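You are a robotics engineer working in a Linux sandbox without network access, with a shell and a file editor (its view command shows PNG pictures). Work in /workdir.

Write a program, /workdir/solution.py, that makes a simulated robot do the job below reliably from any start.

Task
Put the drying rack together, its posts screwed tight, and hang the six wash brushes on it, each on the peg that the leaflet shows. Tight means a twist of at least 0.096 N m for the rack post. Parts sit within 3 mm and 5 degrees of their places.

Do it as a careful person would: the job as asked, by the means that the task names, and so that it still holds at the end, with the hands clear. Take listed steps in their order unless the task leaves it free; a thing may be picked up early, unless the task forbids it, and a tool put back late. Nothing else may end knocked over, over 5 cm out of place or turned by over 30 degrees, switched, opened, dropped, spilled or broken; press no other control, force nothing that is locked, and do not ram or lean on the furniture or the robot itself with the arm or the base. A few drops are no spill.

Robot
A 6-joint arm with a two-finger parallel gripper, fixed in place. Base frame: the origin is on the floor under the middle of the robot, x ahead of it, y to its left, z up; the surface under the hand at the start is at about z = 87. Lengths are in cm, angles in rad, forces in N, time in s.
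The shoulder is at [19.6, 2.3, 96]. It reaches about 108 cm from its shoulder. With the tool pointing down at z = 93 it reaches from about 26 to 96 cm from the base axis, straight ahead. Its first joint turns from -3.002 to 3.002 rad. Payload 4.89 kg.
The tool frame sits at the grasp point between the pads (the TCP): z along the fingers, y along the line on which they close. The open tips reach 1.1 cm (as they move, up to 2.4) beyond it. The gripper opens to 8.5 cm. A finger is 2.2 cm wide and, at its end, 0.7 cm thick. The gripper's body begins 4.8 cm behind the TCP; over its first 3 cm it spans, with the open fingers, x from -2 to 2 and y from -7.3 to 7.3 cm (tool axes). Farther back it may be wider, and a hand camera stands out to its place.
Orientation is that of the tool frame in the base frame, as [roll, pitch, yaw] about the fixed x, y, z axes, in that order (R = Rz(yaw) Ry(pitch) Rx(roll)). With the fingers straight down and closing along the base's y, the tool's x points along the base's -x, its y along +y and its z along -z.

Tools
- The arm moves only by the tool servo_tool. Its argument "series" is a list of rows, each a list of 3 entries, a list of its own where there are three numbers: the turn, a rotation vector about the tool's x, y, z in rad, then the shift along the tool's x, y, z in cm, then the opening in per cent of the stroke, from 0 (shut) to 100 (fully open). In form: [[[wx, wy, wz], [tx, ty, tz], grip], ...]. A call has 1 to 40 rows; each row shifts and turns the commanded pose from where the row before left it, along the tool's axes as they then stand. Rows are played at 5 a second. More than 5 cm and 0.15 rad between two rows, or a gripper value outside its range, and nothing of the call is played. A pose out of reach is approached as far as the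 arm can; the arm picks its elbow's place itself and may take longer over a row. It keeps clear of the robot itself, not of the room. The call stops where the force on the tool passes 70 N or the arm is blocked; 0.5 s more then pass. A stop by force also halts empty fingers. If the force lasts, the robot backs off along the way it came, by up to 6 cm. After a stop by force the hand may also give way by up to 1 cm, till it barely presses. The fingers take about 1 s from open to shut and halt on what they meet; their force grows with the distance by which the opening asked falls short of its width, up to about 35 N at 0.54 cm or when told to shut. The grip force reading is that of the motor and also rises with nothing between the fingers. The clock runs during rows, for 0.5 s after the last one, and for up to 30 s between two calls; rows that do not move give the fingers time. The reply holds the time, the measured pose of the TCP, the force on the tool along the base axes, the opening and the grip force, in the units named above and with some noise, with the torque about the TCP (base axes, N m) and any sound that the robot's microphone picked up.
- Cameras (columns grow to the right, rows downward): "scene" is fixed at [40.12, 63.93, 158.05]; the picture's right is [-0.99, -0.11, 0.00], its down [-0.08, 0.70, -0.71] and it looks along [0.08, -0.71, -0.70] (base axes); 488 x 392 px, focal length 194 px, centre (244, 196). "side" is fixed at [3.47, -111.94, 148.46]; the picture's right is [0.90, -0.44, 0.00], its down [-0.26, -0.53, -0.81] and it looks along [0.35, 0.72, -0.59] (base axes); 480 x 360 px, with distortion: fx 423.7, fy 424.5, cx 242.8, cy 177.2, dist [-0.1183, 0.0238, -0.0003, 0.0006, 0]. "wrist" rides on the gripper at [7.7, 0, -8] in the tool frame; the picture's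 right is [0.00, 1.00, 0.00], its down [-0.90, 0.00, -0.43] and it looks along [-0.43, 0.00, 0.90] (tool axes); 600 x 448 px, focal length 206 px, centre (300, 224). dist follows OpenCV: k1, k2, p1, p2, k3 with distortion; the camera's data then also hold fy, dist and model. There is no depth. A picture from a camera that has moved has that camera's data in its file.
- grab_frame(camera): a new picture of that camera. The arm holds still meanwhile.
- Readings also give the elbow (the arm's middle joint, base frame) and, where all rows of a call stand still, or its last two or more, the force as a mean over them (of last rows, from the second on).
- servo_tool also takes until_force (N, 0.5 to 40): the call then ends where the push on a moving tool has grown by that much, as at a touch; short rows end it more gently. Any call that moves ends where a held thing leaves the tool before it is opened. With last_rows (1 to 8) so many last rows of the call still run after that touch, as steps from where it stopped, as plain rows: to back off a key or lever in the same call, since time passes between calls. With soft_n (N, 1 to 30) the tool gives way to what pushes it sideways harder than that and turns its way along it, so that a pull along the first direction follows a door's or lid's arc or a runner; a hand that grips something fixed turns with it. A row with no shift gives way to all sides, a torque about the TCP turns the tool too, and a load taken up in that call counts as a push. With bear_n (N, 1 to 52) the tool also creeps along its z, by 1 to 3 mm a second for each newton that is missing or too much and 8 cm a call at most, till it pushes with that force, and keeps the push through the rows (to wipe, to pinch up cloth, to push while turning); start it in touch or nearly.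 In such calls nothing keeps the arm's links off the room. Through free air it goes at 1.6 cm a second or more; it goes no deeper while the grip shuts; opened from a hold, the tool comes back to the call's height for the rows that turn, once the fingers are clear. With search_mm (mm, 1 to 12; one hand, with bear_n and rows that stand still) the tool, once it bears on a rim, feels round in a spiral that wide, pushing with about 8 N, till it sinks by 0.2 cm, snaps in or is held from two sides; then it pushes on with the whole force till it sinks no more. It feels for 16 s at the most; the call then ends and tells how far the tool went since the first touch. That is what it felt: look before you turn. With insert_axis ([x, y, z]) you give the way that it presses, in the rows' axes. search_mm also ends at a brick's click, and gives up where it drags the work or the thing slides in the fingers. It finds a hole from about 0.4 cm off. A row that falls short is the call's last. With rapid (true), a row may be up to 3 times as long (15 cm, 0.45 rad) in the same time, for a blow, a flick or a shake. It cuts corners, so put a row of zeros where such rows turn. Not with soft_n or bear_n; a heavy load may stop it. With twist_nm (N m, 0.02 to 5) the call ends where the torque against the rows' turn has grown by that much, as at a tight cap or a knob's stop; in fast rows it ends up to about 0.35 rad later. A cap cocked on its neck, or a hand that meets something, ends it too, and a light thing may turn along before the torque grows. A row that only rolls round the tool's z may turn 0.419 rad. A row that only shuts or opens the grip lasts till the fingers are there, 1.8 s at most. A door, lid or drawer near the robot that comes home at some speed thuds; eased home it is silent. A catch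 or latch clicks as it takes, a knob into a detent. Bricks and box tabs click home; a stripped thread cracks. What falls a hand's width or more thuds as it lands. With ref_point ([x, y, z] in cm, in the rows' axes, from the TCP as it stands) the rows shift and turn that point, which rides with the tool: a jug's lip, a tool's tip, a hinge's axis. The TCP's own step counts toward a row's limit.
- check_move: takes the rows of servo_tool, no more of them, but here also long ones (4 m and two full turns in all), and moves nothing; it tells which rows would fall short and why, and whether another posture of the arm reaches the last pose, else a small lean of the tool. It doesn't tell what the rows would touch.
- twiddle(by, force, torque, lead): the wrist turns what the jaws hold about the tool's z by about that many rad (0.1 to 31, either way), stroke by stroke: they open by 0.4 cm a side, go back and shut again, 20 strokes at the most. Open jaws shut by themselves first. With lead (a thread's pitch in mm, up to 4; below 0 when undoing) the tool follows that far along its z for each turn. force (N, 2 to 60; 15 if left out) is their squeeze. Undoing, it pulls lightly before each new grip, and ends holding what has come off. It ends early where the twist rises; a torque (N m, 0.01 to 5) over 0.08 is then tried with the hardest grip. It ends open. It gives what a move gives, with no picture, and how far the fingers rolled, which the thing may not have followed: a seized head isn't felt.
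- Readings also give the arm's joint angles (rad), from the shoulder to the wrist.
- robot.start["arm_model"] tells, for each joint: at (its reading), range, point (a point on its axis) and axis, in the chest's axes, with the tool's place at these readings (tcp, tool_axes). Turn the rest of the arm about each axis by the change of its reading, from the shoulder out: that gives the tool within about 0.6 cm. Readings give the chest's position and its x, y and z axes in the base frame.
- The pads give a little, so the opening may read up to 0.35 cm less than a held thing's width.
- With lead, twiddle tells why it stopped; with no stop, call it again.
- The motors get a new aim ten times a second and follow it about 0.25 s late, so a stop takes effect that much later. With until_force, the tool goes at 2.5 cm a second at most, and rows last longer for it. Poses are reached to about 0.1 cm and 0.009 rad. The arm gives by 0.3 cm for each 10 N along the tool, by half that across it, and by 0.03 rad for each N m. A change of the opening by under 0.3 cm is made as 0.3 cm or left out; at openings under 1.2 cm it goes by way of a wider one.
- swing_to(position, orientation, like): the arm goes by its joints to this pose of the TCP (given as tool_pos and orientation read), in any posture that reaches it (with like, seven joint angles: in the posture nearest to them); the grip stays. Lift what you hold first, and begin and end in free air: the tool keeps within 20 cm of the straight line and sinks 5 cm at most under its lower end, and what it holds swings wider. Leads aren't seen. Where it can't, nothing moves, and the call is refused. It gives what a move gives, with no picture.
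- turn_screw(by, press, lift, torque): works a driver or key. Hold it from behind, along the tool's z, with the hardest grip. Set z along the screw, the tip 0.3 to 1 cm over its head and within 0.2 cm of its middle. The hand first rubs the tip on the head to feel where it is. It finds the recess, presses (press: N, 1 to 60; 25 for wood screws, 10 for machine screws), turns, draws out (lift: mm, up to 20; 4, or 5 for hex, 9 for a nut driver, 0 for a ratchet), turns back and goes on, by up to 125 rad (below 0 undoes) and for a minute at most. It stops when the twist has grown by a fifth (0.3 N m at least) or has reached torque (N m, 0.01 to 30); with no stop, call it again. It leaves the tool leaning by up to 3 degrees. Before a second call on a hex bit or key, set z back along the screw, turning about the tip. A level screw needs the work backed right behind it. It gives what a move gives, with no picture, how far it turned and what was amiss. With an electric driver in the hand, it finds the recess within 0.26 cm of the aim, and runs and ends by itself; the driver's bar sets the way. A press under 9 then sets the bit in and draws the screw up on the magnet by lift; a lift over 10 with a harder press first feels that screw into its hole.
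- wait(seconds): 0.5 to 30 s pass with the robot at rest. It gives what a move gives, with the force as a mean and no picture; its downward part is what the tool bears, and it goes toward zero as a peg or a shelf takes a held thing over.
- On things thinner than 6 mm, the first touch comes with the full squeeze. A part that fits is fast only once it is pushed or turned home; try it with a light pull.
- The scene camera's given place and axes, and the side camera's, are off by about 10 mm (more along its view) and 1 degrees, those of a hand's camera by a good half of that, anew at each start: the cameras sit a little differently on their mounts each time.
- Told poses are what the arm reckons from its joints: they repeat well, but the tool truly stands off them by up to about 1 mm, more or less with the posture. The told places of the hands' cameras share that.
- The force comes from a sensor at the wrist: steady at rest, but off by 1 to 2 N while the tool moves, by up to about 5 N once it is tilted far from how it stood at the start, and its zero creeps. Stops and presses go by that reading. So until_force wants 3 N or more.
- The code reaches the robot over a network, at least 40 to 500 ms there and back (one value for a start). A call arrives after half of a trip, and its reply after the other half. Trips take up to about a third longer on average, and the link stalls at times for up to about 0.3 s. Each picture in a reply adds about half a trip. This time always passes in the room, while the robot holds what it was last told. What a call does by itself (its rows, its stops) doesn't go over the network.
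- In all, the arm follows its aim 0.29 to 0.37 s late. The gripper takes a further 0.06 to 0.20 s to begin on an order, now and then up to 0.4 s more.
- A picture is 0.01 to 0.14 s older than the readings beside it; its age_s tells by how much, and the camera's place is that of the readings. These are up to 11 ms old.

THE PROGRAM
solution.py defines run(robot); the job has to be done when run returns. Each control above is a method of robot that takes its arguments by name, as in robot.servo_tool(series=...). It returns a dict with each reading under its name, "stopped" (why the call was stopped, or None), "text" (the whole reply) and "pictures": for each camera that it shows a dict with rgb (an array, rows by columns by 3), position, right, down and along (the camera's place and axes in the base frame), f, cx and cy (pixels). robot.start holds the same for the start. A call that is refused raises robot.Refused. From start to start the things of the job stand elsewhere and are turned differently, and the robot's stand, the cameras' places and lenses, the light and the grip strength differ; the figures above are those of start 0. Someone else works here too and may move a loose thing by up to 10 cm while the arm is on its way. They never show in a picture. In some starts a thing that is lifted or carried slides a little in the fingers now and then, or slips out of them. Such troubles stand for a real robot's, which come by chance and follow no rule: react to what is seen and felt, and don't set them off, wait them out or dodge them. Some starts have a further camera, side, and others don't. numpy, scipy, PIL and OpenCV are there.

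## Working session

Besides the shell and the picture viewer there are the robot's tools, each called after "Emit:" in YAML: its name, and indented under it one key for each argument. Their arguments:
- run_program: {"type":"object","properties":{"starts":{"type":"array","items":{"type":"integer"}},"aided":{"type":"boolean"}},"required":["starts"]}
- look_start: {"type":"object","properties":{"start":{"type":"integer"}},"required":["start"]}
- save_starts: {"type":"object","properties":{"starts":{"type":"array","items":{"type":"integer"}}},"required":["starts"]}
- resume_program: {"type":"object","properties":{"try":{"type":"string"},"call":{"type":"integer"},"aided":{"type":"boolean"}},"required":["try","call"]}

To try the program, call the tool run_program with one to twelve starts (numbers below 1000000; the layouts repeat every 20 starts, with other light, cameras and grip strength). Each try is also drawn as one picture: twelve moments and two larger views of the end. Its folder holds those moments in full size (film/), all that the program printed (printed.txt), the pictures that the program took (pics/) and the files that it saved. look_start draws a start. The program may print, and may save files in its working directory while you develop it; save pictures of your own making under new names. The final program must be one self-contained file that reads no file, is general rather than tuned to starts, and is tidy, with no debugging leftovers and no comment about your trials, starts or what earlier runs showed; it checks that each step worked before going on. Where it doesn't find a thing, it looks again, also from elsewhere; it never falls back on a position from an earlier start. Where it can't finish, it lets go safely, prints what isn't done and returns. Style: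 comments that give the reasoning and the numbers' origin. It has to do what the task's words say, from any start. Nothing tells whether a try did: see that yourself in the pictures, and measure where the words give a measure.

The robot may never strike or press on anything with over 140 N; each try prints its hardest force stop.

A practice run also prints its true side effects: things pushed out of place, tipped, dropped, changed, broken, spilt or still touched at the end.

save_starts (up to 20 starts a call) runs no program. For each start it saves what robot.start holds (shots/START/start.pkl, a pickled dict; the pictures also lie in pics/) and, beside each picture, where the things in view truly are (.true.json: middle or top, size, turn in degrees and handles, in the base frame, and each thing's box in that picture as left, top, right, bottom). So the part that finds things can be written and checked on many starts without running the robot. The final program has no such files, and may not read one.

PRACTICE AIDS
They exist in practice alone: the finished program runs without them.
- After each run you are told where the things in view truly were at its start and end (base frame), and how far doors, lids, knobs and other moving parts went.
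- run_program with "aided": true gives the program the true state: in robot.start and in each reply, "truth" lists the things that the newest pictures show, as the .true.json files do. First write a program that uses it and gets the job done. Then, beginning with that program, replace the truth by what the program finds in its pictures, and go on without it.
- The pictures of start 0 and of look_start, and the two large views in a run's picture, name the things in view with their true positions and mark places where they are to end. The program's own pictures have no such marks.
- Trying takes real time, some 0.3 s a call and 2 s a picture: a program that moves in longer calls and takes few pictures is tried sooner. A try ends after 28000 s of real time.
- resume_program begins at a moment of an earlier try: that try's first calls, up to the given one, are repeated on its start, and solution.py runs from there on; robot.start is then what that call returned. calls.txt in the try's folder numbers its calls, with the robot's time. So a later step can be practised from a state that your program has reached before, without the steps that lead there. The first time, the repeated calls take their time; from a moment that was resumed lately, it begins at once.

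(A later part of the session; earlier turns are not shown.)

```bash
cd /workdir; cat src/f_bench.py
```

```text
# ---------------------------------------------------------------------------------------------
# The bench: what is known to be where, how to get about, and how to look for things.
# ---------------------------------------------------------------------------------------------
# A doubt of a pose is four numbers: sideways and up in cm, tilt and turn in rad. One view tells
# little about depth, so a thing whose height is known is fitted in its plane only.
IN_PLANE = (0.4, 0.0, 0.0, 0.04)
TABLE = 87.0  # the height that the task gives; a touch finds it exactly
BARE = box(range(-40, 20), range(-24, 4), (0,))  # in the desk's axes: where the parts are laid out, mostly bare wood


def raised(T, height):
    return shift(z=height) @ T


class Thing:
    def __init__(self, part):
        self.part = part
        self.T = None  # where it was last seen
        self.lost = True  # it isn't known to be there now
        self.seat = None  # its pose in the base's axes, once it is seen in its place
        self.tight = False  # of a post: the twist was felt
        self.tried = []  # the grips that have been tried on it
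        self.missed = []  # the places on it where the fingers have failed since it was last held

    @property
    def middle(self):
        return apply(self.T, self.part.middle)


class Bench:
    def __init__(self, robot):
        self.robot, self.arm = robot, Arm(robot)
        self.lens = None
        self.base, self.rail, self.holder = Thing(BASE), Thing(RAIL), Thing(HOLDER)
        self.dishes, self.posts = [Thing(DISH), Thing(DISH)], [Thing(POST), Thing(POST)]
        self.brushes = [Thing(part) for part in BRUSHES]
        self.things = [self.base, *self.posts, self.holder, *self.dishes, self.rail, *self.brushes]
        self.flat = [*self.dishes, self.rail, *self.brushes]  # these are long in x, and can land on edge
        self.held = self.grip = self.hold = None  # the thing in the hand, and the tool in its axes
        self.rest_bars = {}
        self.forget_desk()

    def forget_desk(self):
        """Until the desk is found, the whole table counts as filled to the leaflet's height, 26.5 cm."""
        self.desk, self.bare, self.base.lost = shift(z=TABLE), None, True
        self.fixtures = [block((-200, -200, -50), (200, 200, 27.5), self.desk)]

    @property
    def table(self):
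        return self.desk[2, 3]

    def on_table(self, T):
        return level(*T[:2, 3], self.table, heading(T))

    def inward(self, place):
        """The heading from a place to the arm's foot: the camera's easiest side."""
        return bearing(self.arm.chain.foot[:2] - place[:2])

    def outward(self, place, angle):
        """The turn that leans the fingers at a place away from the foot, and so brings the wrist nearer."""
        return spin(apply(spin(Z, self.inward(place)), Y), angle)

    def from_front(self, place):
        """The side, counted from the inward one, that is the desk's front."""
        return wrap(heading(self.desk) - np.pi / 2 - self.inward(place))

    # Getting about.

    def blocks(self, *without):
        return [one for thing in self.things if thing.T is not None and thing not in without
                for one in thing.part.blocks(thing.T)]

    def room(self, *without, width=None, loaded=True):
        """The room without some things; leaving out the base leaves out what sits on it."""
        if self.base in without:
            without += tuple(thing for thing in self.things if thing.seat is not None)
        load = frame_points(self.held.part.blocks(inv(self.hold))) if self.held and loaded else None
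        blocks = self.fixtures + sum(self.rest_bars.values(), []) + self.blocks(self.held, *without)
        return Room(self.arm, blocks, load, width)

    def way_to(self, goal):
        foot = self.arm.chain.foot
        middle = bearing(goal[:3, 3] + self.arm.aim[:3, 3] - 2 * foot)
        # Stations: before the base and its left end, at an easy reach, and before either end of the way.
        stations = [*apply(self.desk, [(0, -12, 0), (-12, -8, 0)])[:, :2],
                    foot[:2] + 50 * np.array([np.cos(middle), np.sin(middle)]),
                    *(T[:2, 3] - 12 * self.desk[:2, 1] for T in (self.arm.aim, goal))]
        return self.room().path(self.arm.aim, goal, self.table + np.array([6, 8, 11, 15, 20, 25, 31]), stations)

    def travel(self, goal, **pace):
        way = self.way_to(goal)
        if way is None:
            raise Trouble("no clear way leads to %s" % np.round(goal[:3, 3]))
        self.arm.go(*way, **pace)

    # Looking.

    def snap(self):
        picture = self.robot.grab_frame(camera="wrist")["pictures"]["wrist"]
        if self.lens is None:
            self.lens = Lens(inv(self.arm.T) @ told_camera(picture))
        # The picture's axes are given more finely than the tool's angles.
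        hand = pose(self.arm.T[:3, 3], (told_camera(picture) @ inv(self.lens.told))[:3, :3])
        if self.held:
            self.held.T = hand @ inv(self.hold)
        view = View(picture, hand, self.arm.width, self.lens)
        return view if self.bare is None else view.balanced(self.bare, self.blocks())

    def view_from(self, goal):
        """A view from this pose, or from as near to it as an empty hand gets. None if no way leads there."""
        way = self.way_to(goal)
        if way is None:
            return None
        try:
            self.arm.go(*way)
        except Trouble:
            if self.held:
                raise
        return self.snap()

    def look(self, target, distance, sides, tilt=0.0, most=1):
        """Views of a place from the first `most` of these sides that the arm can get to. The
        sides count from the inward one; where the arm is too short, the hand leans outward."""
        views, inward = [], self.inward(target)
        for side in sides:
            room = self.room()
            turns = (self.outward(target, away) @ hand_turn(inward + side, tilt) for away in (0.0, 0.2, 0.4, 0.6))
            poses = (gaze(self.lens.mount, target, turn, distance) for turn in turns)
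            taken = (self.view_from(T) for T in poses if room.gap(T, raised(T, -2)) > 2.0)
            views += itertools.islice(filter(None, taken), 1)
            if len(views) == most:
                break
        return views

    def measure(self, thing, T, views, doubt, pivot=None):
        """Fit a thing near T. The doubt holds about its middle, or, as six numbers, in the axes
        of a given pivot. The posts and the rail, once seated, count as part of the base."""
        part = thing.part
        if pivot is None:
            pivot, doubt = pose(part.middle, T[:3, :3].T), np.array(doubt)[[0, 0, 1, 2, 2, 3]]
        places = {other: other.T for other in self.things if not other.lost or other is self.base}
        places.update({other: T @ other.seat for other in self.things if thing is self.base and other.seat is not None})
        places[thing] = T
        joined = [other for other in (*self.posts, self.rail) if thing is self.base and other.seat is not None]
        pairs = []
        for piece in [thing] + joined:
            edges = Edges(moved(inv(T @ pivot) @ places[piece], piece.part.edges.table))
            screens = sum((other.part.blocks(place) for other, place in places.items() if other is not piece), [])
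            pairs += [(edges, view.behind(screens)) for view in views]
        found = fit(pairs, T @ pivot, doubt)
        found.T = found.T @ inv(pivot)
        paint = apply(found.T, part.paint)
        agree = [one for _, view in pairs[:len(views)]
                 for one in part.likeness(tone(view.colours(paint)) - view.wood)[view.shows(paint)]]
        found.likeness = np.sum(agree) / max(len(agree), 4)
        return found

    def follow(self, thing, views, guesses, pivot=None):
        """Fit a thing from pairs of a pose and a doubt, the likeliest first. A later one counts only if it
        fits clearly better: the fits of a thing that stood still differ by up to 0.07, or a few points."""
        best = None
        for T, doubt in guesses:
            found = self.measure(thing, T, views, doubt, pivot)
            if best is None or (found.score > best.score + 0.08 and found.hits > best.hits + 6):
                best = found
        return best

    def settle(self, thing, T):
        """Note where a thing is. What sits on the base goes with it, and a brush that lies at
        the rest's height tells where the rest's bars are."""
        thing.T, thing.lost = T, False
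        for other in self.things:
            if thing is self.base and other.seat is not None:
                other.T = T @ other.seat
        if thing in self.brushes and lean(T) < 0.03 and abs(T[2, 3] - self.table - ON_REST) < 0.15:
            self.rest_bars.setdefault(thing, [block(low, high, T) for low, high in REST_BARS])

    def plausible(self, thing, T):
        """On the desk, not one of the leaflet's drawings, and not in the place of its twin."""
        middle = apply(T, thing.part.middle)
        x, y, _ = apply(inv(self.desk), middle)
        if thing.part is POST:  # it can lean on the leaflet
            y = apply(inv(self.desk) @ T, POST.paint)[:, 1].min()
        twins = [other for other in self.things if other.part is thing.part and other is not thing and not other.lost]
        return (-55 < x < 35 and -35 < y < (5.5 if abs(x) < 18 else 28)
                and all(norm((twin.middle - middle)[:2]) > 1.7 for twin in twins))

    def spot(self, thing, views, centre, half, rests, doubt=IN_PLANE):
        """The fits that a search of these views leads to, best first. A rest of None is upright."""
        fits = []
        for rest in rests:
            if rest is None:
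                places = search_standing(0.99, self.table + 4, self.table + 16, views, centre, half)
                guesses = [shift(x, y, self.table + HOLDER_TOP) for x, y in places]
            else:
                guesses = search_lying(thing.part, raised(rest, self.table), views, centre, half)
            guesses = [T for T in guesses if self.plausible(thing, T)][:6]
            fits += [self.measure(thing, T, views, doubt) for T in guesses]
        return sorted((found for found in fits if self.plausible(thing, found.T)), key=lambda found: -found.merit)

    # Finding the desk, and the camera's true place.

    def sight_base(self, view, centre, half):
        """The base as one view shows it, while the camera's place is still in doubt."""
        guesses = search_lying(BASE, shift(z=self.table), [view], centre, half)[:4]
        fits = []
        for T in guesses + [self.base.T] * (not self.base.lost):
            T = self.measure(self.base, T, [view], (1.2, 2.0, 0.015, 0.03)).T
            # Glare burns the red out of the table, but not out of the dark base: so leave such pixels out.
            views = [view.balanced(apply(self.desk_at(T), BARE), BASE.blocks(T), 240)]
            fits.append(self.measure(self.base, T, views, (0.1, 0.1, 0.1, 0.01, 0.01, 0.01), np.eye(4)))
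        return max([found for found in fits if found.count > 200], key=lambda found: found.merit, default=Fit(None))

    def sweep(self, direction):
        """A view outward from 50 cm off the foot, high over whatever stands on the table."""
        place = self.arm.chain.foot * (1, 1, 0) + (50 * np.cos(direction), 50 * np.sin(direction), self.table + 31)
        return self.view_from(pose(place) @ hand_turn(direction + np.pi, -0.35))

    def find_desk(self):
        foot = self.arm.chain.foot
        swing = PAST_MAST - self.arm.reply["joint angles"][0]
        if swing > 0:  # with its elbow caught behind the mast, the arm can't rise
            self.arm.go(pose(foot) @ spin(Z, swing) @ pose(-foot) @ self.arm.T)
        first = bearing(self.arm.T[:3, 3] - foot)
        self.base.lost = True
        for swing in (0.0, 0.5, -0.5, 1.0, -1.0, 1.5, -1.5, 2.0, -2.0):
            view = self.sweep(first + swing)
            if view is None:
                continue
            eye, along = view.camera[:3, 3], view.camera[:3, 2]
            found = self.sight_base(view, eye + along * (self.table - eye[2]) / along[2], 45)
            if found.merit > 0.45:
                view = self.sweep(bearing(found.T[:3, 3] - foot)) or view
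                found = self.sight_base(view, found.T[:3, 3], 20)
            if found.merit > 0.55:
                break
        else:
            raise Trouble("the rack's base is nowhere to be seen")
        self.set_desk(self.on_table(found.T))
        self.calibrate_camera()

    def desk_at(self, T):
        """The desk's axes are those of the base as first found, at T, with y away from the robot."""
        return T if apply(inv(T), self.arm.chain.foot)[1] < 0 else T @ spin(Z, np.pi)

    def set_desk(self, T):
        """Box in the table, the wall and the leaflet, which leans back at 53 degrees from just behind
        the base. Until the survey, all to the left of the base counts as high as a post."""
        self.settle(self.base, T)
        self.desk = desk = self.desk_at(T)
        self.bare = apply(desk, BARE)
        self.fixtures = [block((-200, -32, -50), (200, 40, 0), desk), block((-200, 28, 0), (200, 60, 100), desk),
                         block((-27, 0, -20), (27, 36, 0), desk @ shift(y=6) @ spin(X, np.radians(53))),
                         block((-55, -14, 0), (-16, 30, 20.5), desk)]

    def calibrate_camera(self):
        """Sight the base from several sides, tilts and distances; from afar first, as the
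        camera's error may put the base 3 cm from where it seems to be."""
        base, views = self.base, []
        for distance, tilt, sides, most in ((32, 0.0, (0, 1.6, -1.6, 0.9, -0.9), 3), (28, 0.45, (0.3, -0.8, 1.2), 1),
                                            (18, 0.0, (-1.2, 1.2, 0, 2.0, -2.0), 2), (18, 0.45, (0.8, -0.5, 0), 1),
                                            (20, -0.25, (0, 0.8, -0.8), 1)):
            new = self.look(base.middle - 3 * self.desk[:3, 1], distance, sides, tilt, most)
            sightings = [(view, self.sight_base(view, base.middle, 16)) for view in new]
            sightings = self.sight_again(views, 0.4) + [pair for pair in sightings if pair[1].merit > 0.55]
            views = [view for view, _ in sightings]
            if len(sightings) >= 2:
                last = sightings[-1][1].T
                self.settle(base, calibrate(self.lens, level(*last[:2, 3], base.T[2, 3], heading(last)), sightings)[0])
                self.desk = raised(self.desk, base.T[2, 3] - self.table)
        self.lens.doubt_px = 4
        sightings = self.sight_again(views, 0.2)
        T, agreeing = calibrate(self.lens, base.T, sightings) if len(sightings) >= 5 else (None, 0)
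        if agreeing < 5:
            self.lens = Lens(self.lens.told)
            self.sweep(bearing(self.arm.T[:3, 3] - self.arm.chain.foot))  # back up over everything, to begin anew
            self.forget_desk()
            raise Trouble("only %d views of the base agree" % agreeing)
        self.set_desk(T)
        # The views leave the height in doubt by 0.2 cm, and with it the camera's own; a touch doesn't.
        self.set_desk(calibrate(self.lens, raised(T, self.touch_base()), sightings, 0.01)[0])

    def sight_again(self, views, doubt):
        fits = [fit([(BASE.edges, view)], self.base.T, np.repeat([doubt, doubt / 40], 3)) for view in views]
        return [(view, found) for view, found in zip(views, fits) if found.merit > 0.55]

    def touch_base(self):
        """How much higher than it looks a light touch finds the base's top, between the studs."""
        tips = tip_reach(self.arm.fingers(1.4))
        place = apply(self.base.T, (0, STUDS[0][1], BASE_TOP + tips))
        room, poses = self.room(), (pose(place) @ hand_turn(self.inward(place) + side) for side in ROUND)
        at = next((T for T in poses if room.gap(raised(T, 1.5), raised(T, 4)) > 1.0), None)
        if at is None:
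            return 0.0
        self.travel(raised(at, 1.5))
        touched = self.arm.feel(raised(at, -0.8), 4.0, stride=0.15)
        higher = self.arm.T[2, 3] - at[2, 3]
        self.arm.go(raised(at, 4))
        if not touched or higher > 0.7:
            raise Trouble("the base's top is not felt where it is seen")
        return higher

    # Finding the things.

    def overview(self, side=0.0):
        """Views of the desk's middle and of its left, from 40 cm and from the front."""
        views = []
        for place, swing in (((-2, -10, 0), 0.0), ((-26, -8, 0), 0.0), ((-18, -6, 0), -1.0)):
            target = apply(self.desk, place)
            front = self.from_front(target) + swing + side
            views += self.look(target, 40, (front, front + 0.5, front - 0.5, 0.0))
        return views

    def review(self, views, centre, half):
        """Check the loose things that these views show, and search them for those that are missing."""
        loose = [thing for thing in self.things if thing.seat is None and thing not in (self.base, self.held)]
        for thing in loose:
            if not thing.lost:
                found = self.measure(thing, thing.T, views, IN_PLANE)
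                thing.lost = found.count > 100 and not found.good
        for thing in loose:
            if thing.lost:
                rest = None if thing in self.posts else shift(z=ON_REST) if thing in self.brushes else np.eye(4)
                fits = self.spot(thing, views, centre, half, [rest])
                if fits and fits[0].merit > 0.52:
                    self.settle(thing, fits[0].T)

    def survey(self):
        self.review(self.overview(), apply(self.desk, (-12, -8, 0)), 36)
        for post in self.posts:
            if post.lost:
                self.find(post)
        # Behind the posts, 6 cm or more from them, stands a jar that is 18 cm high.
        behind = max(apply(inv(self.desk), post.middle)[1] for post in self.posts) + 5.0
        self.fixtures[-1] = block((-55, behind, 0), (-22, 30, 18.2), self.desk)
        for twins in (self.dishes, self.posts):
            twins.sort(key=lambda thing: np.inf if thing.lost else thing.middle @ self.desk[:3, 0])

    def find(self, thing):
        """Look for a thing that may not be where it was: first round there, then all over the desk."""
        part, last = thing.part, thing.T
        rests = [raised(rest, z) for rest in part.rests for z in (0.0, 1.3)] + [None] * (part is POST)
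        for attempt in range(4):
            round_there = attempt % 2 == 0 and last is not None
            if round_there:
                centre, half = np.r_[thing.middle[:2], self.table], 22
                views = self.look(centre, 34, np.array([0.8, -0.8, 0, 0.4, -0.4]) + 0.3 * attempt, -0.1, 2)
            else:
                centre, half = apply(self.desk, (-10, -5, 0)), 42
                views = self.overview(0.35 * (attempt - 1))
            if not views:
                continue
            fits = []
            if last is not None:
                fits = [self.follow(thing, views, [(last, (far, far, 0.1 * far, 0.1 * far)) for far in (0.5, 1.2)])]
            if all(found.merit < 0.58 for found in fits):
                fits += self.spot(thing, views, centre, half, rests, (0.6, 0.8, 0.1, 0.05))
            if all(found.merit < 0.58 for found in fits) and part is POST and round_there:
                leaning = [T for T in search_leaning(views, centre, 14) if self.plausible(thing, T)]
                fits += [self.end_for_end(thing, T, views) for T in leaning[:3]]
            guesses = [found.T for found in sorted(fits, key=lambda found: -found.merit) if found.merit > 0.2]
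            for _ in range(2):
                if not guesses:
                    break
                thing.T = guesses[0]
                near = [norm(apply(T, part.middle) - thing.middle) < 6 for T in guesses]
                tilt = -0.25 if thing.middle[2] < self.table + 5 else -0.5
                close = self.look(thing.middle, 22, (0.8, -0.8, 0, 1.6, -1.6), tilt, 2) or views
                found = self.tumbled(thing, list(itertools.compress(guesses, near))[:3], views, close)
                if found.merit > 0.5:
                    self.settle(thing, self.levelled(thing, found, close).T)
                    return self.review(views, centre, half)
                guesses = [T for T, tried in zip(guesses, near) if not tried]
            thing.T = last
        raise Missing("the %s is nowhere to be seen" % part.name)

    def tumbled(self, thing, guesses, views, close):
        """Fit a thing that may have fallen on or against something: as guessed, and unless that
        fits well, also rolled and pitched."""
        best, middle = Fit(None), pose(thing.part.middle)
        for pitch, roll in itertools.product((0, 0.3, -0.3), (0, 0.5, -0.5, 1.0, -1.0)):
            for T in guesses:
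                start = T @ middle @ spin(Y, pitch) @ spin(X, roll) @ inv(middle)
                found = self.measure(thing, start, views + close, (0.5, 0.8, 0.2, 0.05))
                found = self.measure(thing, found.T, close, (0.2, 0.2, 0.05, 0.02))
                if found.merit > best.merit + 0.03:
                    best = found
            if best.merit > 0.62 or thing not in self.flat:
                break
        if thing.part is POST and best.T is not None and lean(best.T) > 0.15:
            best = self.measure(thing, self.end_for_end(thing, best.T, views + close).T, close, (0.2, 0.2, 0.05, 0.02))
        return best

    def end_for_end(self, post, T, views):
        """A fallen post's flanks fit anywhere along it, and either way round: its pin and its foot decide."""
        def merit(found):
            ends = rate([(POST_ENDS, view) for view in views], found.T)
            return found.score + ends.hits / max(ends.count, 1)

        starts = (post_pose(apply(T, POST.middle), way * T[:3, 2]) @ shift(z=along - POST.middle[2])
                  for way in (1, -1) for along in np.arange(-3.6, 3.7, 0.4))
        return max((self.measure(post, start, views, (0.2, 0.2, 0.05, 0.02)) for start in starts), key=merit)

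    def levelled(self, thing, found, views):
        """The same fit with the thing lying flat or standing upright, unless that fits worse."""
        if thing is self.base and found.T[2, 3] < self.table + 0.35:  # on a dish it would be 0.65 higher
            return Fit(self.on_table(found.T))
        middle = pose(apply(found.T, thing.part.middle))
        for rest in [np.eye(4), *thing.part.rests]:
            up = found.T[:3, :3] @ rest[2, :3]
            if up[2] > 0.97:
                T = middle @ spin(unit(np.cross(up, Z)), np.arccos(min(up[2], 1))) @ inv(middle) @ found.T
                flat = self.measure(thing, T, views, (0.15, 0.15, 0.0, 0.02))
                if flat.merit > found.merit - 0.03:
                    return flat
        return found
```

```bash
cd /workdir; cat runs/083_start491/printed.txt; ls runs/083_start491; ls runs/083_start491/pics | head -5; sed -n 25,135p runs/083_start491/calls.txt | cut -c1-200
```

```text
turn the base: it slipped out of the fingers
turn the base: the base is not where it was put
turn the base: the base is not where it was put
turn the base: the base is not where it was put
turn the base: the base is not where it was put
turn the base: it slipped out of the fingers
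turn the base: it slipped out of the fingers
left dish: the base is not where it was
left dish: the dish is not seen in its place
right post: the post stands on its stud, and has to be taken from above
right post: the post is not seen in its place
right post: it slipped out of the fingers
right post: the base is not where it was
right post: the base is nowhere to be seen
turn the base: the fingers met something 1.5 cm before the base
turn the base: the fingers met something 1.5 cm before the base
turn the base: the fingers met something 1.6 cm before the base
turn the base: the fingers met something 1.5 cm before the base
turn the base: the fingers met something 1.5 cm before the base
turn the base: the fingers met something 1.5 cm before the base
turn the base: the fingers met something 1.6 cm before the base
turn the base: the fingers met something 1.5 cm before the base
turn the base: the fingers met something 1.5 cm before the base
turn the base: the fingers met something 1.5 cm before the base
turn the base: the fingers met something 1.6 cm before the base
turn the base: the fingers met something 1.5 cm before the base
turn the base: the fingers met something 1.6 cm before the base
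turn the base: the fingers met something 1.5 cm before the base
turn the base: the fingers met something 1.5 cm before the base
turn the base: the fingers met something 1.5 cm before the base
turn the base: the fingers met something 1.5 cm before the base
turn the base: the fingers met something 1.5 cm before the base
turn the base: the fingers met something 1.5 cm before the base
turn the base: the fingers met something 1.5 cm before the base
Not in place: dish, dish, post, post, rail, red brush, yellow brush, green brush, blue brush, white brush, black brush.
calls.txt
film
film.png
pics
printed.txt
solution.py
000_scene.json
000_scene.png
000_side.json
000_side.png
000_wrist.json
25 56.8 s servo_tool
26 56.9 s grab_frame
27 59.7 s servo_tool
28 59.8 s grab_frame
29 62.7 s servo_tool
30 62.8 s grab_frame
31 89.9 s servo_tool
32 93.0 s servo_tool
33 93.1 s grab_frame
34 94.6 s servo_tool
35 96.7 s servo_tool
36 98.4 s servo_tool
37 100.0 s servo_tool
38 100.0 s grab_frame
39 103.4 s servo_tool
40 103.4 s grab_frame
41 105.5 s servo_tool
42 105.6 s grab_frame
43 110.0 s servo_tool
44 110.0 s grab_frame
45 112.2 s servo_tool
46 112.2 s grab_frame
47 116.6 s servo_tool
48 116.7 s grab_frame
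49 118.7 s servo_tool
50 118.8 s grab_frame
51 123.1 s servo_tool
52 123.2 s grab_frame
53 126.3 s servo_tool
54 126.4 s grab_frame
55 130.7 s servo_tool
56 130.8 s grab_frame
57 134.2 s servo_tool
58 135.9 s servo_tool
59 138.0 s servo_tool
60 146.0 s servo_tool
61 146.0 s grab_frame
62 149.9 s servo_tool
63 150.0 s grab_frame
64 154.1 s servo_tool
65 154.2 s grab_frame
66 158.1 s servo_tool
67 158.1 s grab_frame
68 171.1 s servo_tool
69 171.2 s grab_frame
70 172.7 s servo_tool
71 174.8 s servo_tool
72 176.5 s servo_tool
73 177.6 s servo_tool
74 177.7 s grab_frame
75 180.8 s servo_tool
76 180.9 s grab_frame
77 182.9 s servo_tool
78 183.1 s grab_frame
79 186.2 s servo_tool
80 186.3 s grab_frame
81 188.2 s servo_tool
82 190.2 s servo_tool
83 191.7 s servo_tool
84 193.4 s servo_tool
85 195.2 s servo_tool
86 195.2 s grab_frame
87 197.9 s servo_tool
88 197.9 s grab_frame
89 201.8 s servo_tool
90 201.9 s grab_frame
91 207.8 s servo_tool
92 207.8 s grab_frame
93 211.7 s servo_tool
94 211.8 s grab_frame
95 226.5 s servo_tool
96 226.6 s grab_frame
97 228.1 s servo_tool
98 230.2 s servo_tool
99 231.7 s servo_tool
100 232.8 s servo_tool
101 232.9 s grab_frame
102 236.1 s servo_tool
103 236.2 s grab_frame
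104 238.1 s servo_tool
105 238.2 s grab_frame
106 241.2 s servo_tool
107 241.3 s grab_frame
108 243.2 s servo_tool
109 245.1 s servo_tool
110 246.6 s servo_tool
111 248.3 s servo_tool
112 253.9 s servo_tool
113 253.9 s grab_frame
114 256.6 s servo_tool
115 256.6 s grab_frame
116 260.5 s servo_tool
117 260.6 s grab_frame
118 264.6 s servo_tool
119 264.7 s grab_frame
120 268.6 s servo_tool
121 268.6 s grab_frame
122 281.1 s servo_tool
123 281.2 s grab_frame
124 282.7 s servo_tool
125 284.8 s servo_tool
126 286.3 s servo_tool
127 287.4 s servo_tool
128 287.5 s grab_frame
129 290.6 s servo_tool
130 290.7 s grab_frame
131 292.7 s servo_tool
132 292.8 s grab_frame
133 295.0 s servo_tool
134 295.1 s grab_frame
135 297.1 s servo_tool
```

```bash
cd /workdir; cat src/x_dev.py; cat tools/sheet.py; cat tools/mkresume.py; cat tools/replay.py; cat src/d_parts.py
```

```text
import pickle, time as _time
np.set_printoptions(precision=3, suppress=True, linewidth=220)
LOG = []; NOTES = []
def _dev():
    global run
    calls = [0]
    class Spy:
        def __init__(self, robot):
            self._r = robot; self.start = robot.start; self.Refused = robot.Refused
        def __getattr__(self, name):
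            f = getattr(self._r, name)
            def g(**k):
                r = f(**k); calls[0] += 1
                if r.get('truth') is not None: Spy.truth = r['truth']
                if name == 'grab_frame': Spy.raw = np.asarray(r['pictures']['wrist']['rgb']).astype(np.uint8)
                if name != 'grab_frame':
                    odd = [(a, str(b)[:120]) for a, b in r.items() if not a.startswith('stopped') and a not in ('text','pictures','truth','time','tool_pos','orientation','contact_force','ft_torque','grip_width','finger_force','joint angles','elbow','chest position','chest axes',"joints allow a turn about the tool's z of") and 'mean' not in a]
                    print('    #%d %s t%.0f' % (calls[0], name[:5], r['time']), len(k.get('series', [])), {a: b for a, b in k.items() if a not in ('series', 'insert_axis')} or '', r['tool_pos'], 'F', r['contact_force'], 'w', r['grip_width'], (r.get('stopped') or '')[:70], odd or '')
                return r
            return g
    Spy.truth = None
    snap, measure, attempt, offset = Bench.snap, Bench.measure, Job.attempt, Job.offset
    def snap2(self):
        v = snap(self); v.n = len(LOG); v.truth = Spy.truth
        LOG.append(dict(call=calls[0], jpg=cv2.imencode('.png', Spy.raw)[1], f=v.f, centre=v.centre, hand=v.hand, width=v.width, truth=Spy.truth, mount=self.lens.mount, told=self.lens.told,
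                        state=[(t.T, t.lost, t.seat) for t in self.things], desk=self.desk, fixtures=list(self.fixtures), held=self.things.index(self.held) if self.held else None, hold=self.hold,
                        grip=vars(self.grip) if self.grip else None, doubt_px=self.lens.doubt_px))
        print('    #%d view %d' % (calls[0], v.n))
        return v
    def measure2(self, thing, T, views, doubt, pivot=None):
        f = measure(self, thing, T, views, doubt, pivot)
        if not quiet[0]:
            print('      fit %s v%s s%.2f l%.2f n%d' % (thing.part.name, [v.n for v in views], f.support, f.likeness, f.count), 'step', step_between(T, f.T), 'mid', apply(f.T, thing.part.middle))
        return f
    quiet = [0]
    def hush(name):
        old = getattr(Bench, name)
        def new(self, *a, **k):
            quiet[0] += 1; t0 = _time.process_time()
            try: r = old(self, *a, **k)
            finally: quiet[0] -= 1
            rs = r if isinstance(r, list) else [r]
            print('      %s %s cpu %.1f' % (name, a[0].part.name if name == 'spot' else '', _time.process_time() - t0), *['[%s s%.2f l%.2f n%d]' % (f.T[:3, 3].round(1), f.support, f.likeness, f.count) for f in rs[:3] if f.T is not None])
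            return r
        setattr(Bench, name, new)
    hush('spot'); hush('sight_base')
    def attempt2(self, name, *step):
        print('==', name, '#%d' % calls[0], 'cpu %.0f' % _time.process_time())
        def spy(*a):
            try: step[0](*a)
            except Trouble as t: NOTES.append('#%d %s: %s' % (calls[0], name, t)); raise
        r = attempt(self, name, spy, *step[1:])
        if name.startswith('find') and self.lens: print('   mount', step_between(self.lens.told, self.lens.mount), 'desk', self.desk[:3, 3], np.degrees(heading(self.desk)))
        return r
    def offset2(self, host, seat):
        o = offset(self, host, seat); print('      offset', o); return o
    Bench.snap, Bench.measure, Job.attempt, Job.offset = snap2, measure2, attempt2, offset2
    plain = run
    def run(robot):
        try: plain(Spy(robot))
        finally:
            pickle.dump(LOG, open('log.pkl', 'wb')); print(' ' * 1900); print('\n'.join(NOTES)); print('cpu %.0f' % _time.process_time())
_dev()
import sys,glob,json
from PIL import Image, ImageDraw
run=glob.glob('/workdir/runs/%s*'%sys.argv[1])[0]; a,b=int(sys.argv[2]),int(sys.argv[3])
fs=sorted(glob.glob(run+'/pics/*_wrist.png'))
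num=lambda f:int(f.split('/')[-1][:3])
sel=[f for f in fs if a<=num(f)<=b]
W=4
im=Image.new('RGB',(400*W,299*((len(sel)+W-1)//W)))
for i,f in enumerate(sel):
    t=Image.open(f).resize((400,299)); d=ImageDraw.Draw(t); j=json.load(open(f[:-4]+'.json'))
    d.text((4,4),'%d %s'%(num(f),[round(v,1) for v in j['position']]),fill=(255,255,0))
    im.paste(t,(400*(i%W),299*(i//W)))
im.save(sys.argv[4]); print([num(f) for f in fs])
"""mkresume.py RUN CALL body.py : writes src/z_res.py, which restores the job's state as of that call"""
import sys,glob,pickle,base64
run=glob.glob('/workdir/runs/%s*'%sys.argv[1])[0]; call=int(sys.argv[2])
G=pickle.load(open(run+'/log.pkl','rb'))
after=[g for g in G if g['call']>call]; g=after[0] if after else G[-1]
first=[h for h in G if all(s[0] is not None for s in h['state'])][0]
keep={k:g[k] for k in ('told','mount','doubt_px','desk','fixtures','state')}; keep['first']=first['state']
keep={k:pickle.loads(pickle.dumps(v)) for k,v in keep.items()}
def plain(v):
    import numpy as np
    if isinstance(v,np.ndarray): return {'a':v.round(6).tolist()}
    if isinstance(v,(list,tuple)): return [plain(x) for x in v]
    if isinstance(v,np.bool_): return bool(v)
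    return v
open('/workdir/src/z_res.py','w').write('''

def _un(v):
    return np.array(v['a']) if isinstance(v, dict) else [_un(x) for x in v] if isinstance(v, list) else v
_S = {k: _un(v) for k, v in %r.items()}
def _restore(job):
    job.lens = Lens(_S['told']); job.lens.mount = _S['mount']; job.lens.doubt_px = _S['doubt_px']
    job.desk = _S['desk']; job.fixtures = [tuple(b) for b in _S['fixtures']]
    for t, (T, lost, seat) in zip(job.things, _S['first']):
        if t in job.brushes: job.settle(t, T)
        t.T = T
    for twins in (job.dishes, job.posts): twins.sort(key=lambda t: t.middle @ job.desk[:3, 0])
    for t, (T, lost, seat) in zip(job.things, _S['state']):
        t.T, t.lost, t.seat = T, lost, seat; t.tight = t in job.posts and seat is not None
'''%{k:plain(v) for k,v in keep.items()})
from t101 import *
class Replay:
    """Rebuild the calibration of a clean run from its pictures."""
    def __init__(s,run,x,y,yaw,last=27):
        s.run=run; s.job=job=job_for(int(run.split('start')[1]))
        p=pic(run,0); j=open('/workdir/runs/%s/pics/000_wrist.json'%run)
        s.numbers=sorted(int(f.split('/')[-1][:3]) for f in glob.glob('/workdir/runs/%s/pics/*_wrist.png'%run))
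        T0=level(x,y,86.97,np.radians(yaw)); job.set_desk(T0)
        views=[s.V(n) for n in s.numbers if 6<n<=last]
        k=[(v,job.sight_base(v,job.base.middle,16)) for v in views]; k=[p for p in k if p[1].merit>.55]
        T,_=calibrate(job.lens,T0,k); job.settle(job.base,T); job.lens.doubt_px=4
        k=job.sight_again(views,.2); T,n=calibrate(job.lens,raised(T,86.97-T[2,3]),k,.01); job.set_desk(T); s.T=T
        print(run,'agree',n,len(k),'mount',step_between(job.lens.told,job.lens.mount),T[:3,3],np.degrees(heading(T)).round(1))
    def V(s,n,w=8.5):
        p=pic(s.run,n); v=View(p,told_camera(p)@inv(s.job.lens.told),w,s.job.lens); v.n=n; return v
def cached(run,*a,**k):
    import os
    f='/workdir/my/cal_%s.pkl'%run
    if not os.path.exists(f):
        r=Replay(run,*a,**k); pickle.dump((r.job.lens.mount,r.T),open(f,'wb')); return r
    r=Replay.__new__(Replay); r.run=run; r.job=job_for(int(run.split('start')[1]))
    r.job.lens.mount,r.T=pickle.load(open(f,'rb')); r.job.lens.doubt_px=4; r.job.set_desk(r.T); return r


# ---------------------------------------------------------------------------------------------
# The parts. Sizes were measured in close pictures of them, in cm.
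# ---------------------------------------------------------------------------------------------
WHITE = np.array([0.3, -0.15, 0.16])  # its tone, less that of the table


class Part:
    """What a kind of thing looks like, the boxes that it fills, and how it may be held.

    `paint` are points on its plain faces and `tint` is their tone less the table's. `rests` are
    the ways in which it lies on the table, the best first. `even` says that half a turn about z
    leaves it the same. `grain` is the step, in cm, of a search for it.
    """

    def __init__(self, name, edges, boxes, paint, tint, grips=(), rests=(np.eye(4),), even=False, grain=0.25):
        self.name, self.edges, self.boxes = name, Edges(edges), boxes
        self.paint, self.tint = np.array(paint, float), np.array(tint)
        self.grips, self.rests, self.even, self.grain = grips, rests, even, grain
        self.middle = (np.min(boxes, axis=(0, 1)) + np.max(boxes, axis=(0, 1))) / 2
        self.size = np.ptp(boxes, axis=(0, 1))

    def likeness(self, tones):
        """Shade changes brightness by a half, and glare takes a tone a good part of the way to white."""
        spread = np.r_[0.5, np.full(2, 0.07 + 0.25 * norm(self.tint[1:]))]
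        tints = (self.tint, self.tint + 0.3 * (WHITE - self.tint))
        return np.exp(-0.5 * np.minimum(*((((tones - tint) / spread) ** 2).sum(-1) for tint in tints)))

    def astray(self, A, B):
        """How far the part at pose A is from filling its place at pose B."""
        return norm(apply(A, self.paint)[:, None] - apply(B, self.paint), axis=2).min(1).max()

    def blocks(self, T):
        return [block(low, high, T) for low, high in self.boxes]


class Grip:
    """The tool's pose T in a part's axes, with the widths that go with it.

    In `frame` the fingers close along y, lean about y and reach down to the point `low`. They
    come open by `opening` from `clear` cm away, and then are told the width `shut`. A `rough`
    grip may roll the part as it shuts, so it only serves to lay that part down properly.
    """

    def __init__(self, low, width, opening, lean=0.0, flip=0.0, shut=0.0, clear=5.0, frame=np.eye(4), rough=False):
        tips = shift(*low) @ shift(z=1.1 * abs(np.sin(lean)))
        self.place = apply(frame, low)
        self.T = frame @ tips @ spin(Y, lean) @ spin(Z, flip) @ DOWN @ shift(z=-tip_reach(width))
        self.width, self.opening, self.shut, self.clear, self.rough = width, opening, shut, clear, rough


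FLIPS = (0.0, np.pi)  # the camera to one side or the other
LEANS = (0.0, 0.35, -0.35)  # leaning gains 7 cm of reach
ROUND = np.radians([0, 30, -30, 60, -60, 90, -90, 120, -120, 150, -150, 180])

# Base: origin under its middle, x to the right as seen from the front, y toward the studs. It
# is wider than the gripper opens, so it is held by the wall between its recesses, as near to its
# middle as the fingers fit; once the dishes are in, their end walls are pinched with it.
BASE_TOP, STUD_TOP, RECESS_FLOOR = 2.0, 3.2, 1.3
STUDS = ((-7.6, 2.4), (7.6, 2.4))
RECESSES = ((-5.8, -1.7), (5.8, -1.7))
BASE = Part(
    "base",
    np.vstack([prism(oblong(24.4, 9.8, 0.62), 0.4, BASE_TOP, pitch=0.3)]  # it stands on feet
              + [outline(oblong(11.16, 4.14, 0, x, y)[::-1], BASE_TOP, side=0.8, pitch=0.3) for x, y in RECESSES]
              + [rod((x, y, BASE_TOP + 0.1), (x, y, STUD_TOP - 0.2), 0.22, pitch=0.1) for x, y in STUDS]),
    [((-12.2, -4.9, 0), (12.2, 4.9, BASE_TOP))]
    + [((x - 0.25, y - 0.25, BASE_TOP), (x + 0.25, y + 0.25, STUD_TOP)) for x, y in STUDS],
    box(np.linspace(-11, 11, 23), (1.0, 1.6, 3.2, 4.2, -4.3), (BASE_TOP,)), (-0.6, -0.17, 0.21),
    [Grip((-0.97, 0, RECESS_FLOOR + 0.12), 0.44, 2.5, flip=flip, clear=4.0, frame=spin(Z, np.pi / 2))
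     for flip in FLIPS],
    grain=0.4)
FILLED_BASE_GRIPS = [Grip((-1.7, 0, RECESS_FLOOR + 0.5), 0.9, 2.8, lean, flip, clear=4.0, frame=spin(Z, np.pi / 2))
                     for lean in (0, 0.2, -0.2) for flip in FLIPS]

# Dish: origin under its middle, x along it. It is held across its width, or, where the fingers
# don't fit round it, by one of its walls. The tips stay above the recess, which is 0.7 cm deep.
DISH_TOP = 1.7
DISH = Part(
    "dish",
    np.vstack([outline(oblong(11.0, 4.0, 0.5), DISH_TOP, side=1.4), outline(oblong(10.9, 3.9, 0.5), 0.05, -1, side=1.4),
               outline(oblong(10.5, 3.5, 0.28)[::-1], DISH_TOP, side=1.4)]),
    [((-5.5, -2, 0), (5.5, 2, DISH_TOP))],
    box(np.linspace(-4.5, 4.5, 13), (-1, 0, 1), (1.0,)), (0.3, -0.16, 0.18),
    [Grip((x, 0, 0.9), 4.0, 5.4, lean, flip, shut=3.6) for x in (0, 2.5, -2.5) for lean in LEANS for flip in FLIPS]
    + [Grip((0, y, 0.9), 0.25, 1.6, lean, flip, frame=spin(Z, k * np.pi / 2))
       for k, y in ((0, 1.87), (2, 1.87), (1, 5.37), (3, 5.37)) for lean in (0, 0.2, -0.2) for flip in FLIPS],
    [np.eye(4), shift(z=2.0) @ spin(X, np.pi / 2)], even=True, grain=0.2)

# Post: origin in the middle of its foot, z up to the brass pin. Standing, it is taken from above,
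# as deep as its pin allows; lying, it is taken from the side, with the camera toward its foot.
POST_SHOULDER, POST_TOP = 16.8, 18.8
PIN = rod((0, 0, POST_SHOULDER + 0.2), (0, 0, POST_TOP - 0.4), 0.38, pitch=0.1)
POST_ENDS = Edges(PIN, rod((0, 0, 0.1), (0, 0, 1.5), 0.99, pitch=0.1))
POST = Part(
    "post",
    np.vstack([rod((0, 0, 1.5), (0, 0, POST_SHOULDER - 0.2), 0.99),
               outline(circle(0, 0, 0.895), POST_SHOULDER, side=3, pitch=0.1),
               # The brass foot mirrors what is near, so either of its ends may be the clearer edge.
               outline(circle(0, 0, 1.0), 1.45, 0, side=3, pitch=0.1),
               outline(circle(0, 0, 0.98), 0, -1, side=3, pitch=0.1),
               PIN, outline(circle(0, 0, 0.26), POST_TOP, side=1, pitch=0.1)]),
    [((-0.95, -0.95, 0), (0.95, 0.95, POST_SHOULDER)), ((-0.38, -0.38, POST_SHOULDER), (0.38, 0.38, POST_TOP))],
    box((0,), (0,), np.linspace(1, 16, 31)), (-0.4, 0.09, -0.19),
    [Grip((0, 0, POST_SHOULDER - 4.2), 2.0, 3.6, flip=flip, clear=7.2) for flip in ROUND]
    + [Grip((x, 0, -0.8), 2.0, 3.0, lean, flip, frame=spin(Y, -np.pi / 2))
       for flip in FLIPS[::-1] for x in (12, 9, 15, 6, 3) for lean in (0.35, 0.6, 0.1, -0.5)],
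    [shift(z=1.0) @ spin(Y, np.pi / 2)])

# Holder: a slab with two pins, on which the posts stand at first.
HOLDER_TOP = 1.2
HOLDER = Part(
    "holder", prism(oblong(12.0, 5.6), 0, HOLDER_TOP),
    [((-6, -2.8, 0), (6, 2.8, HOLDER_TOP)), ((-3.5, -0.3, 0), (3.5, 0.3, 2.3))],
    box(np.linspace(-5.3, 5.3, 11), (-2, 2), (HOLDER_TOP,)), (-0.85, 0.155, -0.1), even=True, grain=0.3)

# Rail: origin under the middle of the bar, x along it, the pegs pointing to -y. A finger fits
# between two pegs.
RAIL_TOP, RAIL_HALF, PEG_HEIGHT, PEG_LENGTH = 1.6, 1.2, 0.8, 3.1
PEGS = [(k - 2.5) * 3.8 for k in range(6)]
PEG = np.vstack([rod((0, 0, 0.3), (0, 0, 2.5), 0.19), rod((0, 0, 2.75), (0, 0, 3.07), 0.29, 0.12, pitch=0.1),
                 outline(circle(0, 0, 0.29), 2.73, side=0.5, pitch=0.12)])
RAIL = Part(
    "rail",
    np.vstack([prism(oblong(23.0, 2 * RAIL_HALF), 0.02, RAIL_TOP)]
              + [outline(circle(x, 0, 0.46), RAIL_TOP, pitch=0.1) for x, _ in STUDS]
              + [moved(shift(x, -RAIL_HALF, PEG_HEIGHT) @ spin(X, np.pi / 2), PEG) for x in PEGS]),
    [((-11.5, -RAIL_HALF, 0), (11.5, RAIL_HALF, RAIL_TOP))]
    + [((x - 0.2, -RAIL_HALF - PEG_LENGTH, 0.6), (x + 0.2, -RAIL_HALF, 1.0)) for x in PEGS],
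    box(np.linspace(-6, 6, 13), (-0.6, 0, 0.6), (RAIL_TOP,)), (0.14, 0.01, -0.06),
    [Grip((x, 0, 0.28), 2.4, 4.0, lean, flip) for x in (0, 3.8, -3.8) for lean in (0, 0.25, -0.25) for flip in FLIPS],
    [np.eye(4), shift(z=RAIL_HALF) @ spin(X, -np.pi / 2)])

# Brush: origin in the middle of its eye, x from the bristles to the eye, z through the flat side.
# At first the brushes lie across the two bars of a rest.
BRUSH_HALF, EYE_RADIUS, ON_REST = 0.33, 0.51, 1.55
REST_BARS = [((x - 0.5, -2.2, -ON_REST), (x + 0.5, 2.2, -0.35)) for x in (-1.15, -9.65)]


def brush(colour, width, length, tint):
    end, half = 0.94 - length, width / 2
    root, ferrule = end + 2.78, end + 4.62
    flank = np.array([(ferrule, half - 0.03), (ferrule + 0.55, half - 0.03), (ferrule + 2.05, 0.63),
                      (-4.5, 0.685), (-2.05, 0.59), (-0.52, 0.72)])
    handle = np.vstack([flank * (1, -1), arc(0, 0, 0.87, -2.2, 2.2)[1:-1], flank[::-1]])
    bristles = [(root, half - 0.04), (end, half - 0.06), (end, 0.06 - half), (root, 0.04 - half)]
    edges = [prism(handle, -BRUSH_HALF, BRUSH_HALF, closed=False, pitch=0.15),
             prism(circle(0, 0, EYE_RADIUS)[::-1], -BRUSH_HALF, BRUSH_HALF, pitch=0.08),
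             outline(bristles, 0.1, closed=False)]
    for turn in (np.eye(4), spin(X, np.pi)):  # the ferrule's ends on each face and flank, and the handle's end
        edges += [moved(turn, outline([(x, -half), (x, half)], 0.31, closed=False)) for x in (root, ferrule)]
        edges += [moved(turn @ spin(X, np.pi / 2), outline([(x, -0.27), (x, 0.27)], y, closed=False, pitch=0.1))
                  for x, y in ((root, half), (ferrule, half), (0.87, 0))]
    boxes = [((ferrule + 1.3, -0.7, -BRUSH_HALF), (0.9, 0.7, BRUSH_HALF)),
             ((end, -half, -BRUSH_HALF), (ferrule + 1.3, half, BRUSH_HALF))]
    # The handle's belly is gripped with a lean: hanging it, the hand then points a little down,
    # which keeps the wrist off its straight, singular posture. On the table the tips go less deep.
    grips = [Grip((x, 0, low), 1.37, 2.7, lean)
             for x in (-4.5, -3.0) for low in (-0.88, -0.2) for lean in (0.35, 0.5, 0.2, 0.65)]
    grips += [Grip((x, 0, -0.2), 1.37, 2.7, lean, flip)
              for x in (-4.5, -2.2) for lean in (0, -0.35, 0.35) for flip in FLIPS]
    paint = box(np.linspace(ferrule + 0.5, -1, 20), (-0.25, 0.25), (0,))
    return Part(colour + " brush", np.vstack(edges), boxes, paint, tint, grips,
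                [shift(z=BRUSH_HALF), shift(z=1.0) @ spin(X, np.pi / 2)])


# In the order in which the leaflet shows them on the pegs, from left to right: widest first.
BRUSHES = [brush("red", 3.4, 15.1, (-0.75, 1.05, 0.02)), brush("yellow", 3.0, 14.7, (-0.42, 0.04, -1.4)),
           brush("green", 2.6, 14.3, (-0.6, -0.78, -0.26)), brush("blue", 2.2, 13.9, (-0.58, -0.67, 0.78)),
           brush("white", 1.8, 13.5, (0.3, -0.14, 0.14)), brush("black", 1.4, 13.1, (-1.15, -0.11, 0.16))]

# Seats in the base's axes.
DISH_SEATS = [shift(x, y, RECESS_FLOOR) for x, y in RECESSES]
POST_SEATS = [shift(x, y, BASE_TOP) for x, y in STUDS]
RAIL_SEAT = shift(0, STUDS[0][1], BASE_TOP + POST_SHOULDER)
# Seats in the rail's axes: eye up, flat side to the front, and half way along the peg, as in the
# leaflet. The brushes' weight tips the rail, which swings them back a little: hence the 0.12 cm.
BRUSH_SEATS = [pose((x, -RAIL_HALF - PEG_LENGTH / 2 - 0.12, PEG_HEIGHT), np.c_[Z, -X, -Y]) for x in PEGS]
EYE_PLAY = 0.3  # cm by which a brush's eye hangs below the middle of its peg
RAIL_PLAY = 0.09  # rad by which its holes let the rail tip over the front of the posts' shoulders
SHOULDER_FRONT = shift(y=-0.9)  # in the rail's axes


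def tipped_seat(angle):
    return RAIL_SEAT @ SHOULDER_FRONT @ spin(X, angle) @ inv(SHOULDER_FRONT)
```

```bash
cd /workdir; python3 tools/sheet.py 083_start491 43 140 my/x.png; python3 -c "
from PIL import Image; print(Image.open('/workdir/my/x.png').size)"
```

```text
[0, 2, 5, 7, 10, 13, 16, 18, 21, 23, 26, 34, 36, 39, 43, 49, 52, 54, 57, 59, 62, 64, 67, 69, 72, 79, 81, 84, 86, 89, 94, 97, 99, 101, 108, 110, 113, 115, 117, 120, 125, 127, 129, 132, 138, 141, 143, 145, 148, 150, 156, 158, 160, 162, 164, 167, 169, 175, 177, 180, 182, 184, 187, 192, 194, 196, 198, 200, 203, 209, 211, 214, 216, 218, 221, 226, 231, 233, 236, 238, 240, 246, 248, 250, 252, 254, 256, 258, 260, 262, 267, 269, 271, 273, 276, 281, 283, 285, 287, 289, 291, 298, 301, 306, 308, 310, 312, 315, 317, 319, 321, 323, 328, 331, 333, 335, 337, 339, 344, 346, 348, 359, 361, 366, 368, 370, 376, 379, 384, 387, 390, 398, 400, 402, 404, 406, 420, 422, 424, 426, 428, 430, 439, 441, 443, 445, 447, 452, 454, 456, 459, 461, 463, 465, 467, 469, 471, 473, 475, 482, 484, 486, 488, 491, 496, 498, 501, 506, 508, 510, 515, 517, 519, 525, 527, 529, 534, 536, 538, 544, 546, 548, 553, 555, 557, 562, 564, 567, 572, 574, 576, 580, 582, 584, 589, 591, 594, 599, 601, 603, 608, 610, 612, 617, 619, 622, 627, 629, 631, 636, 638, 640, 645, 647, 650, 655, 657, 659, 664, 666, 668, 672, 674]
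(1600, 2392)
```

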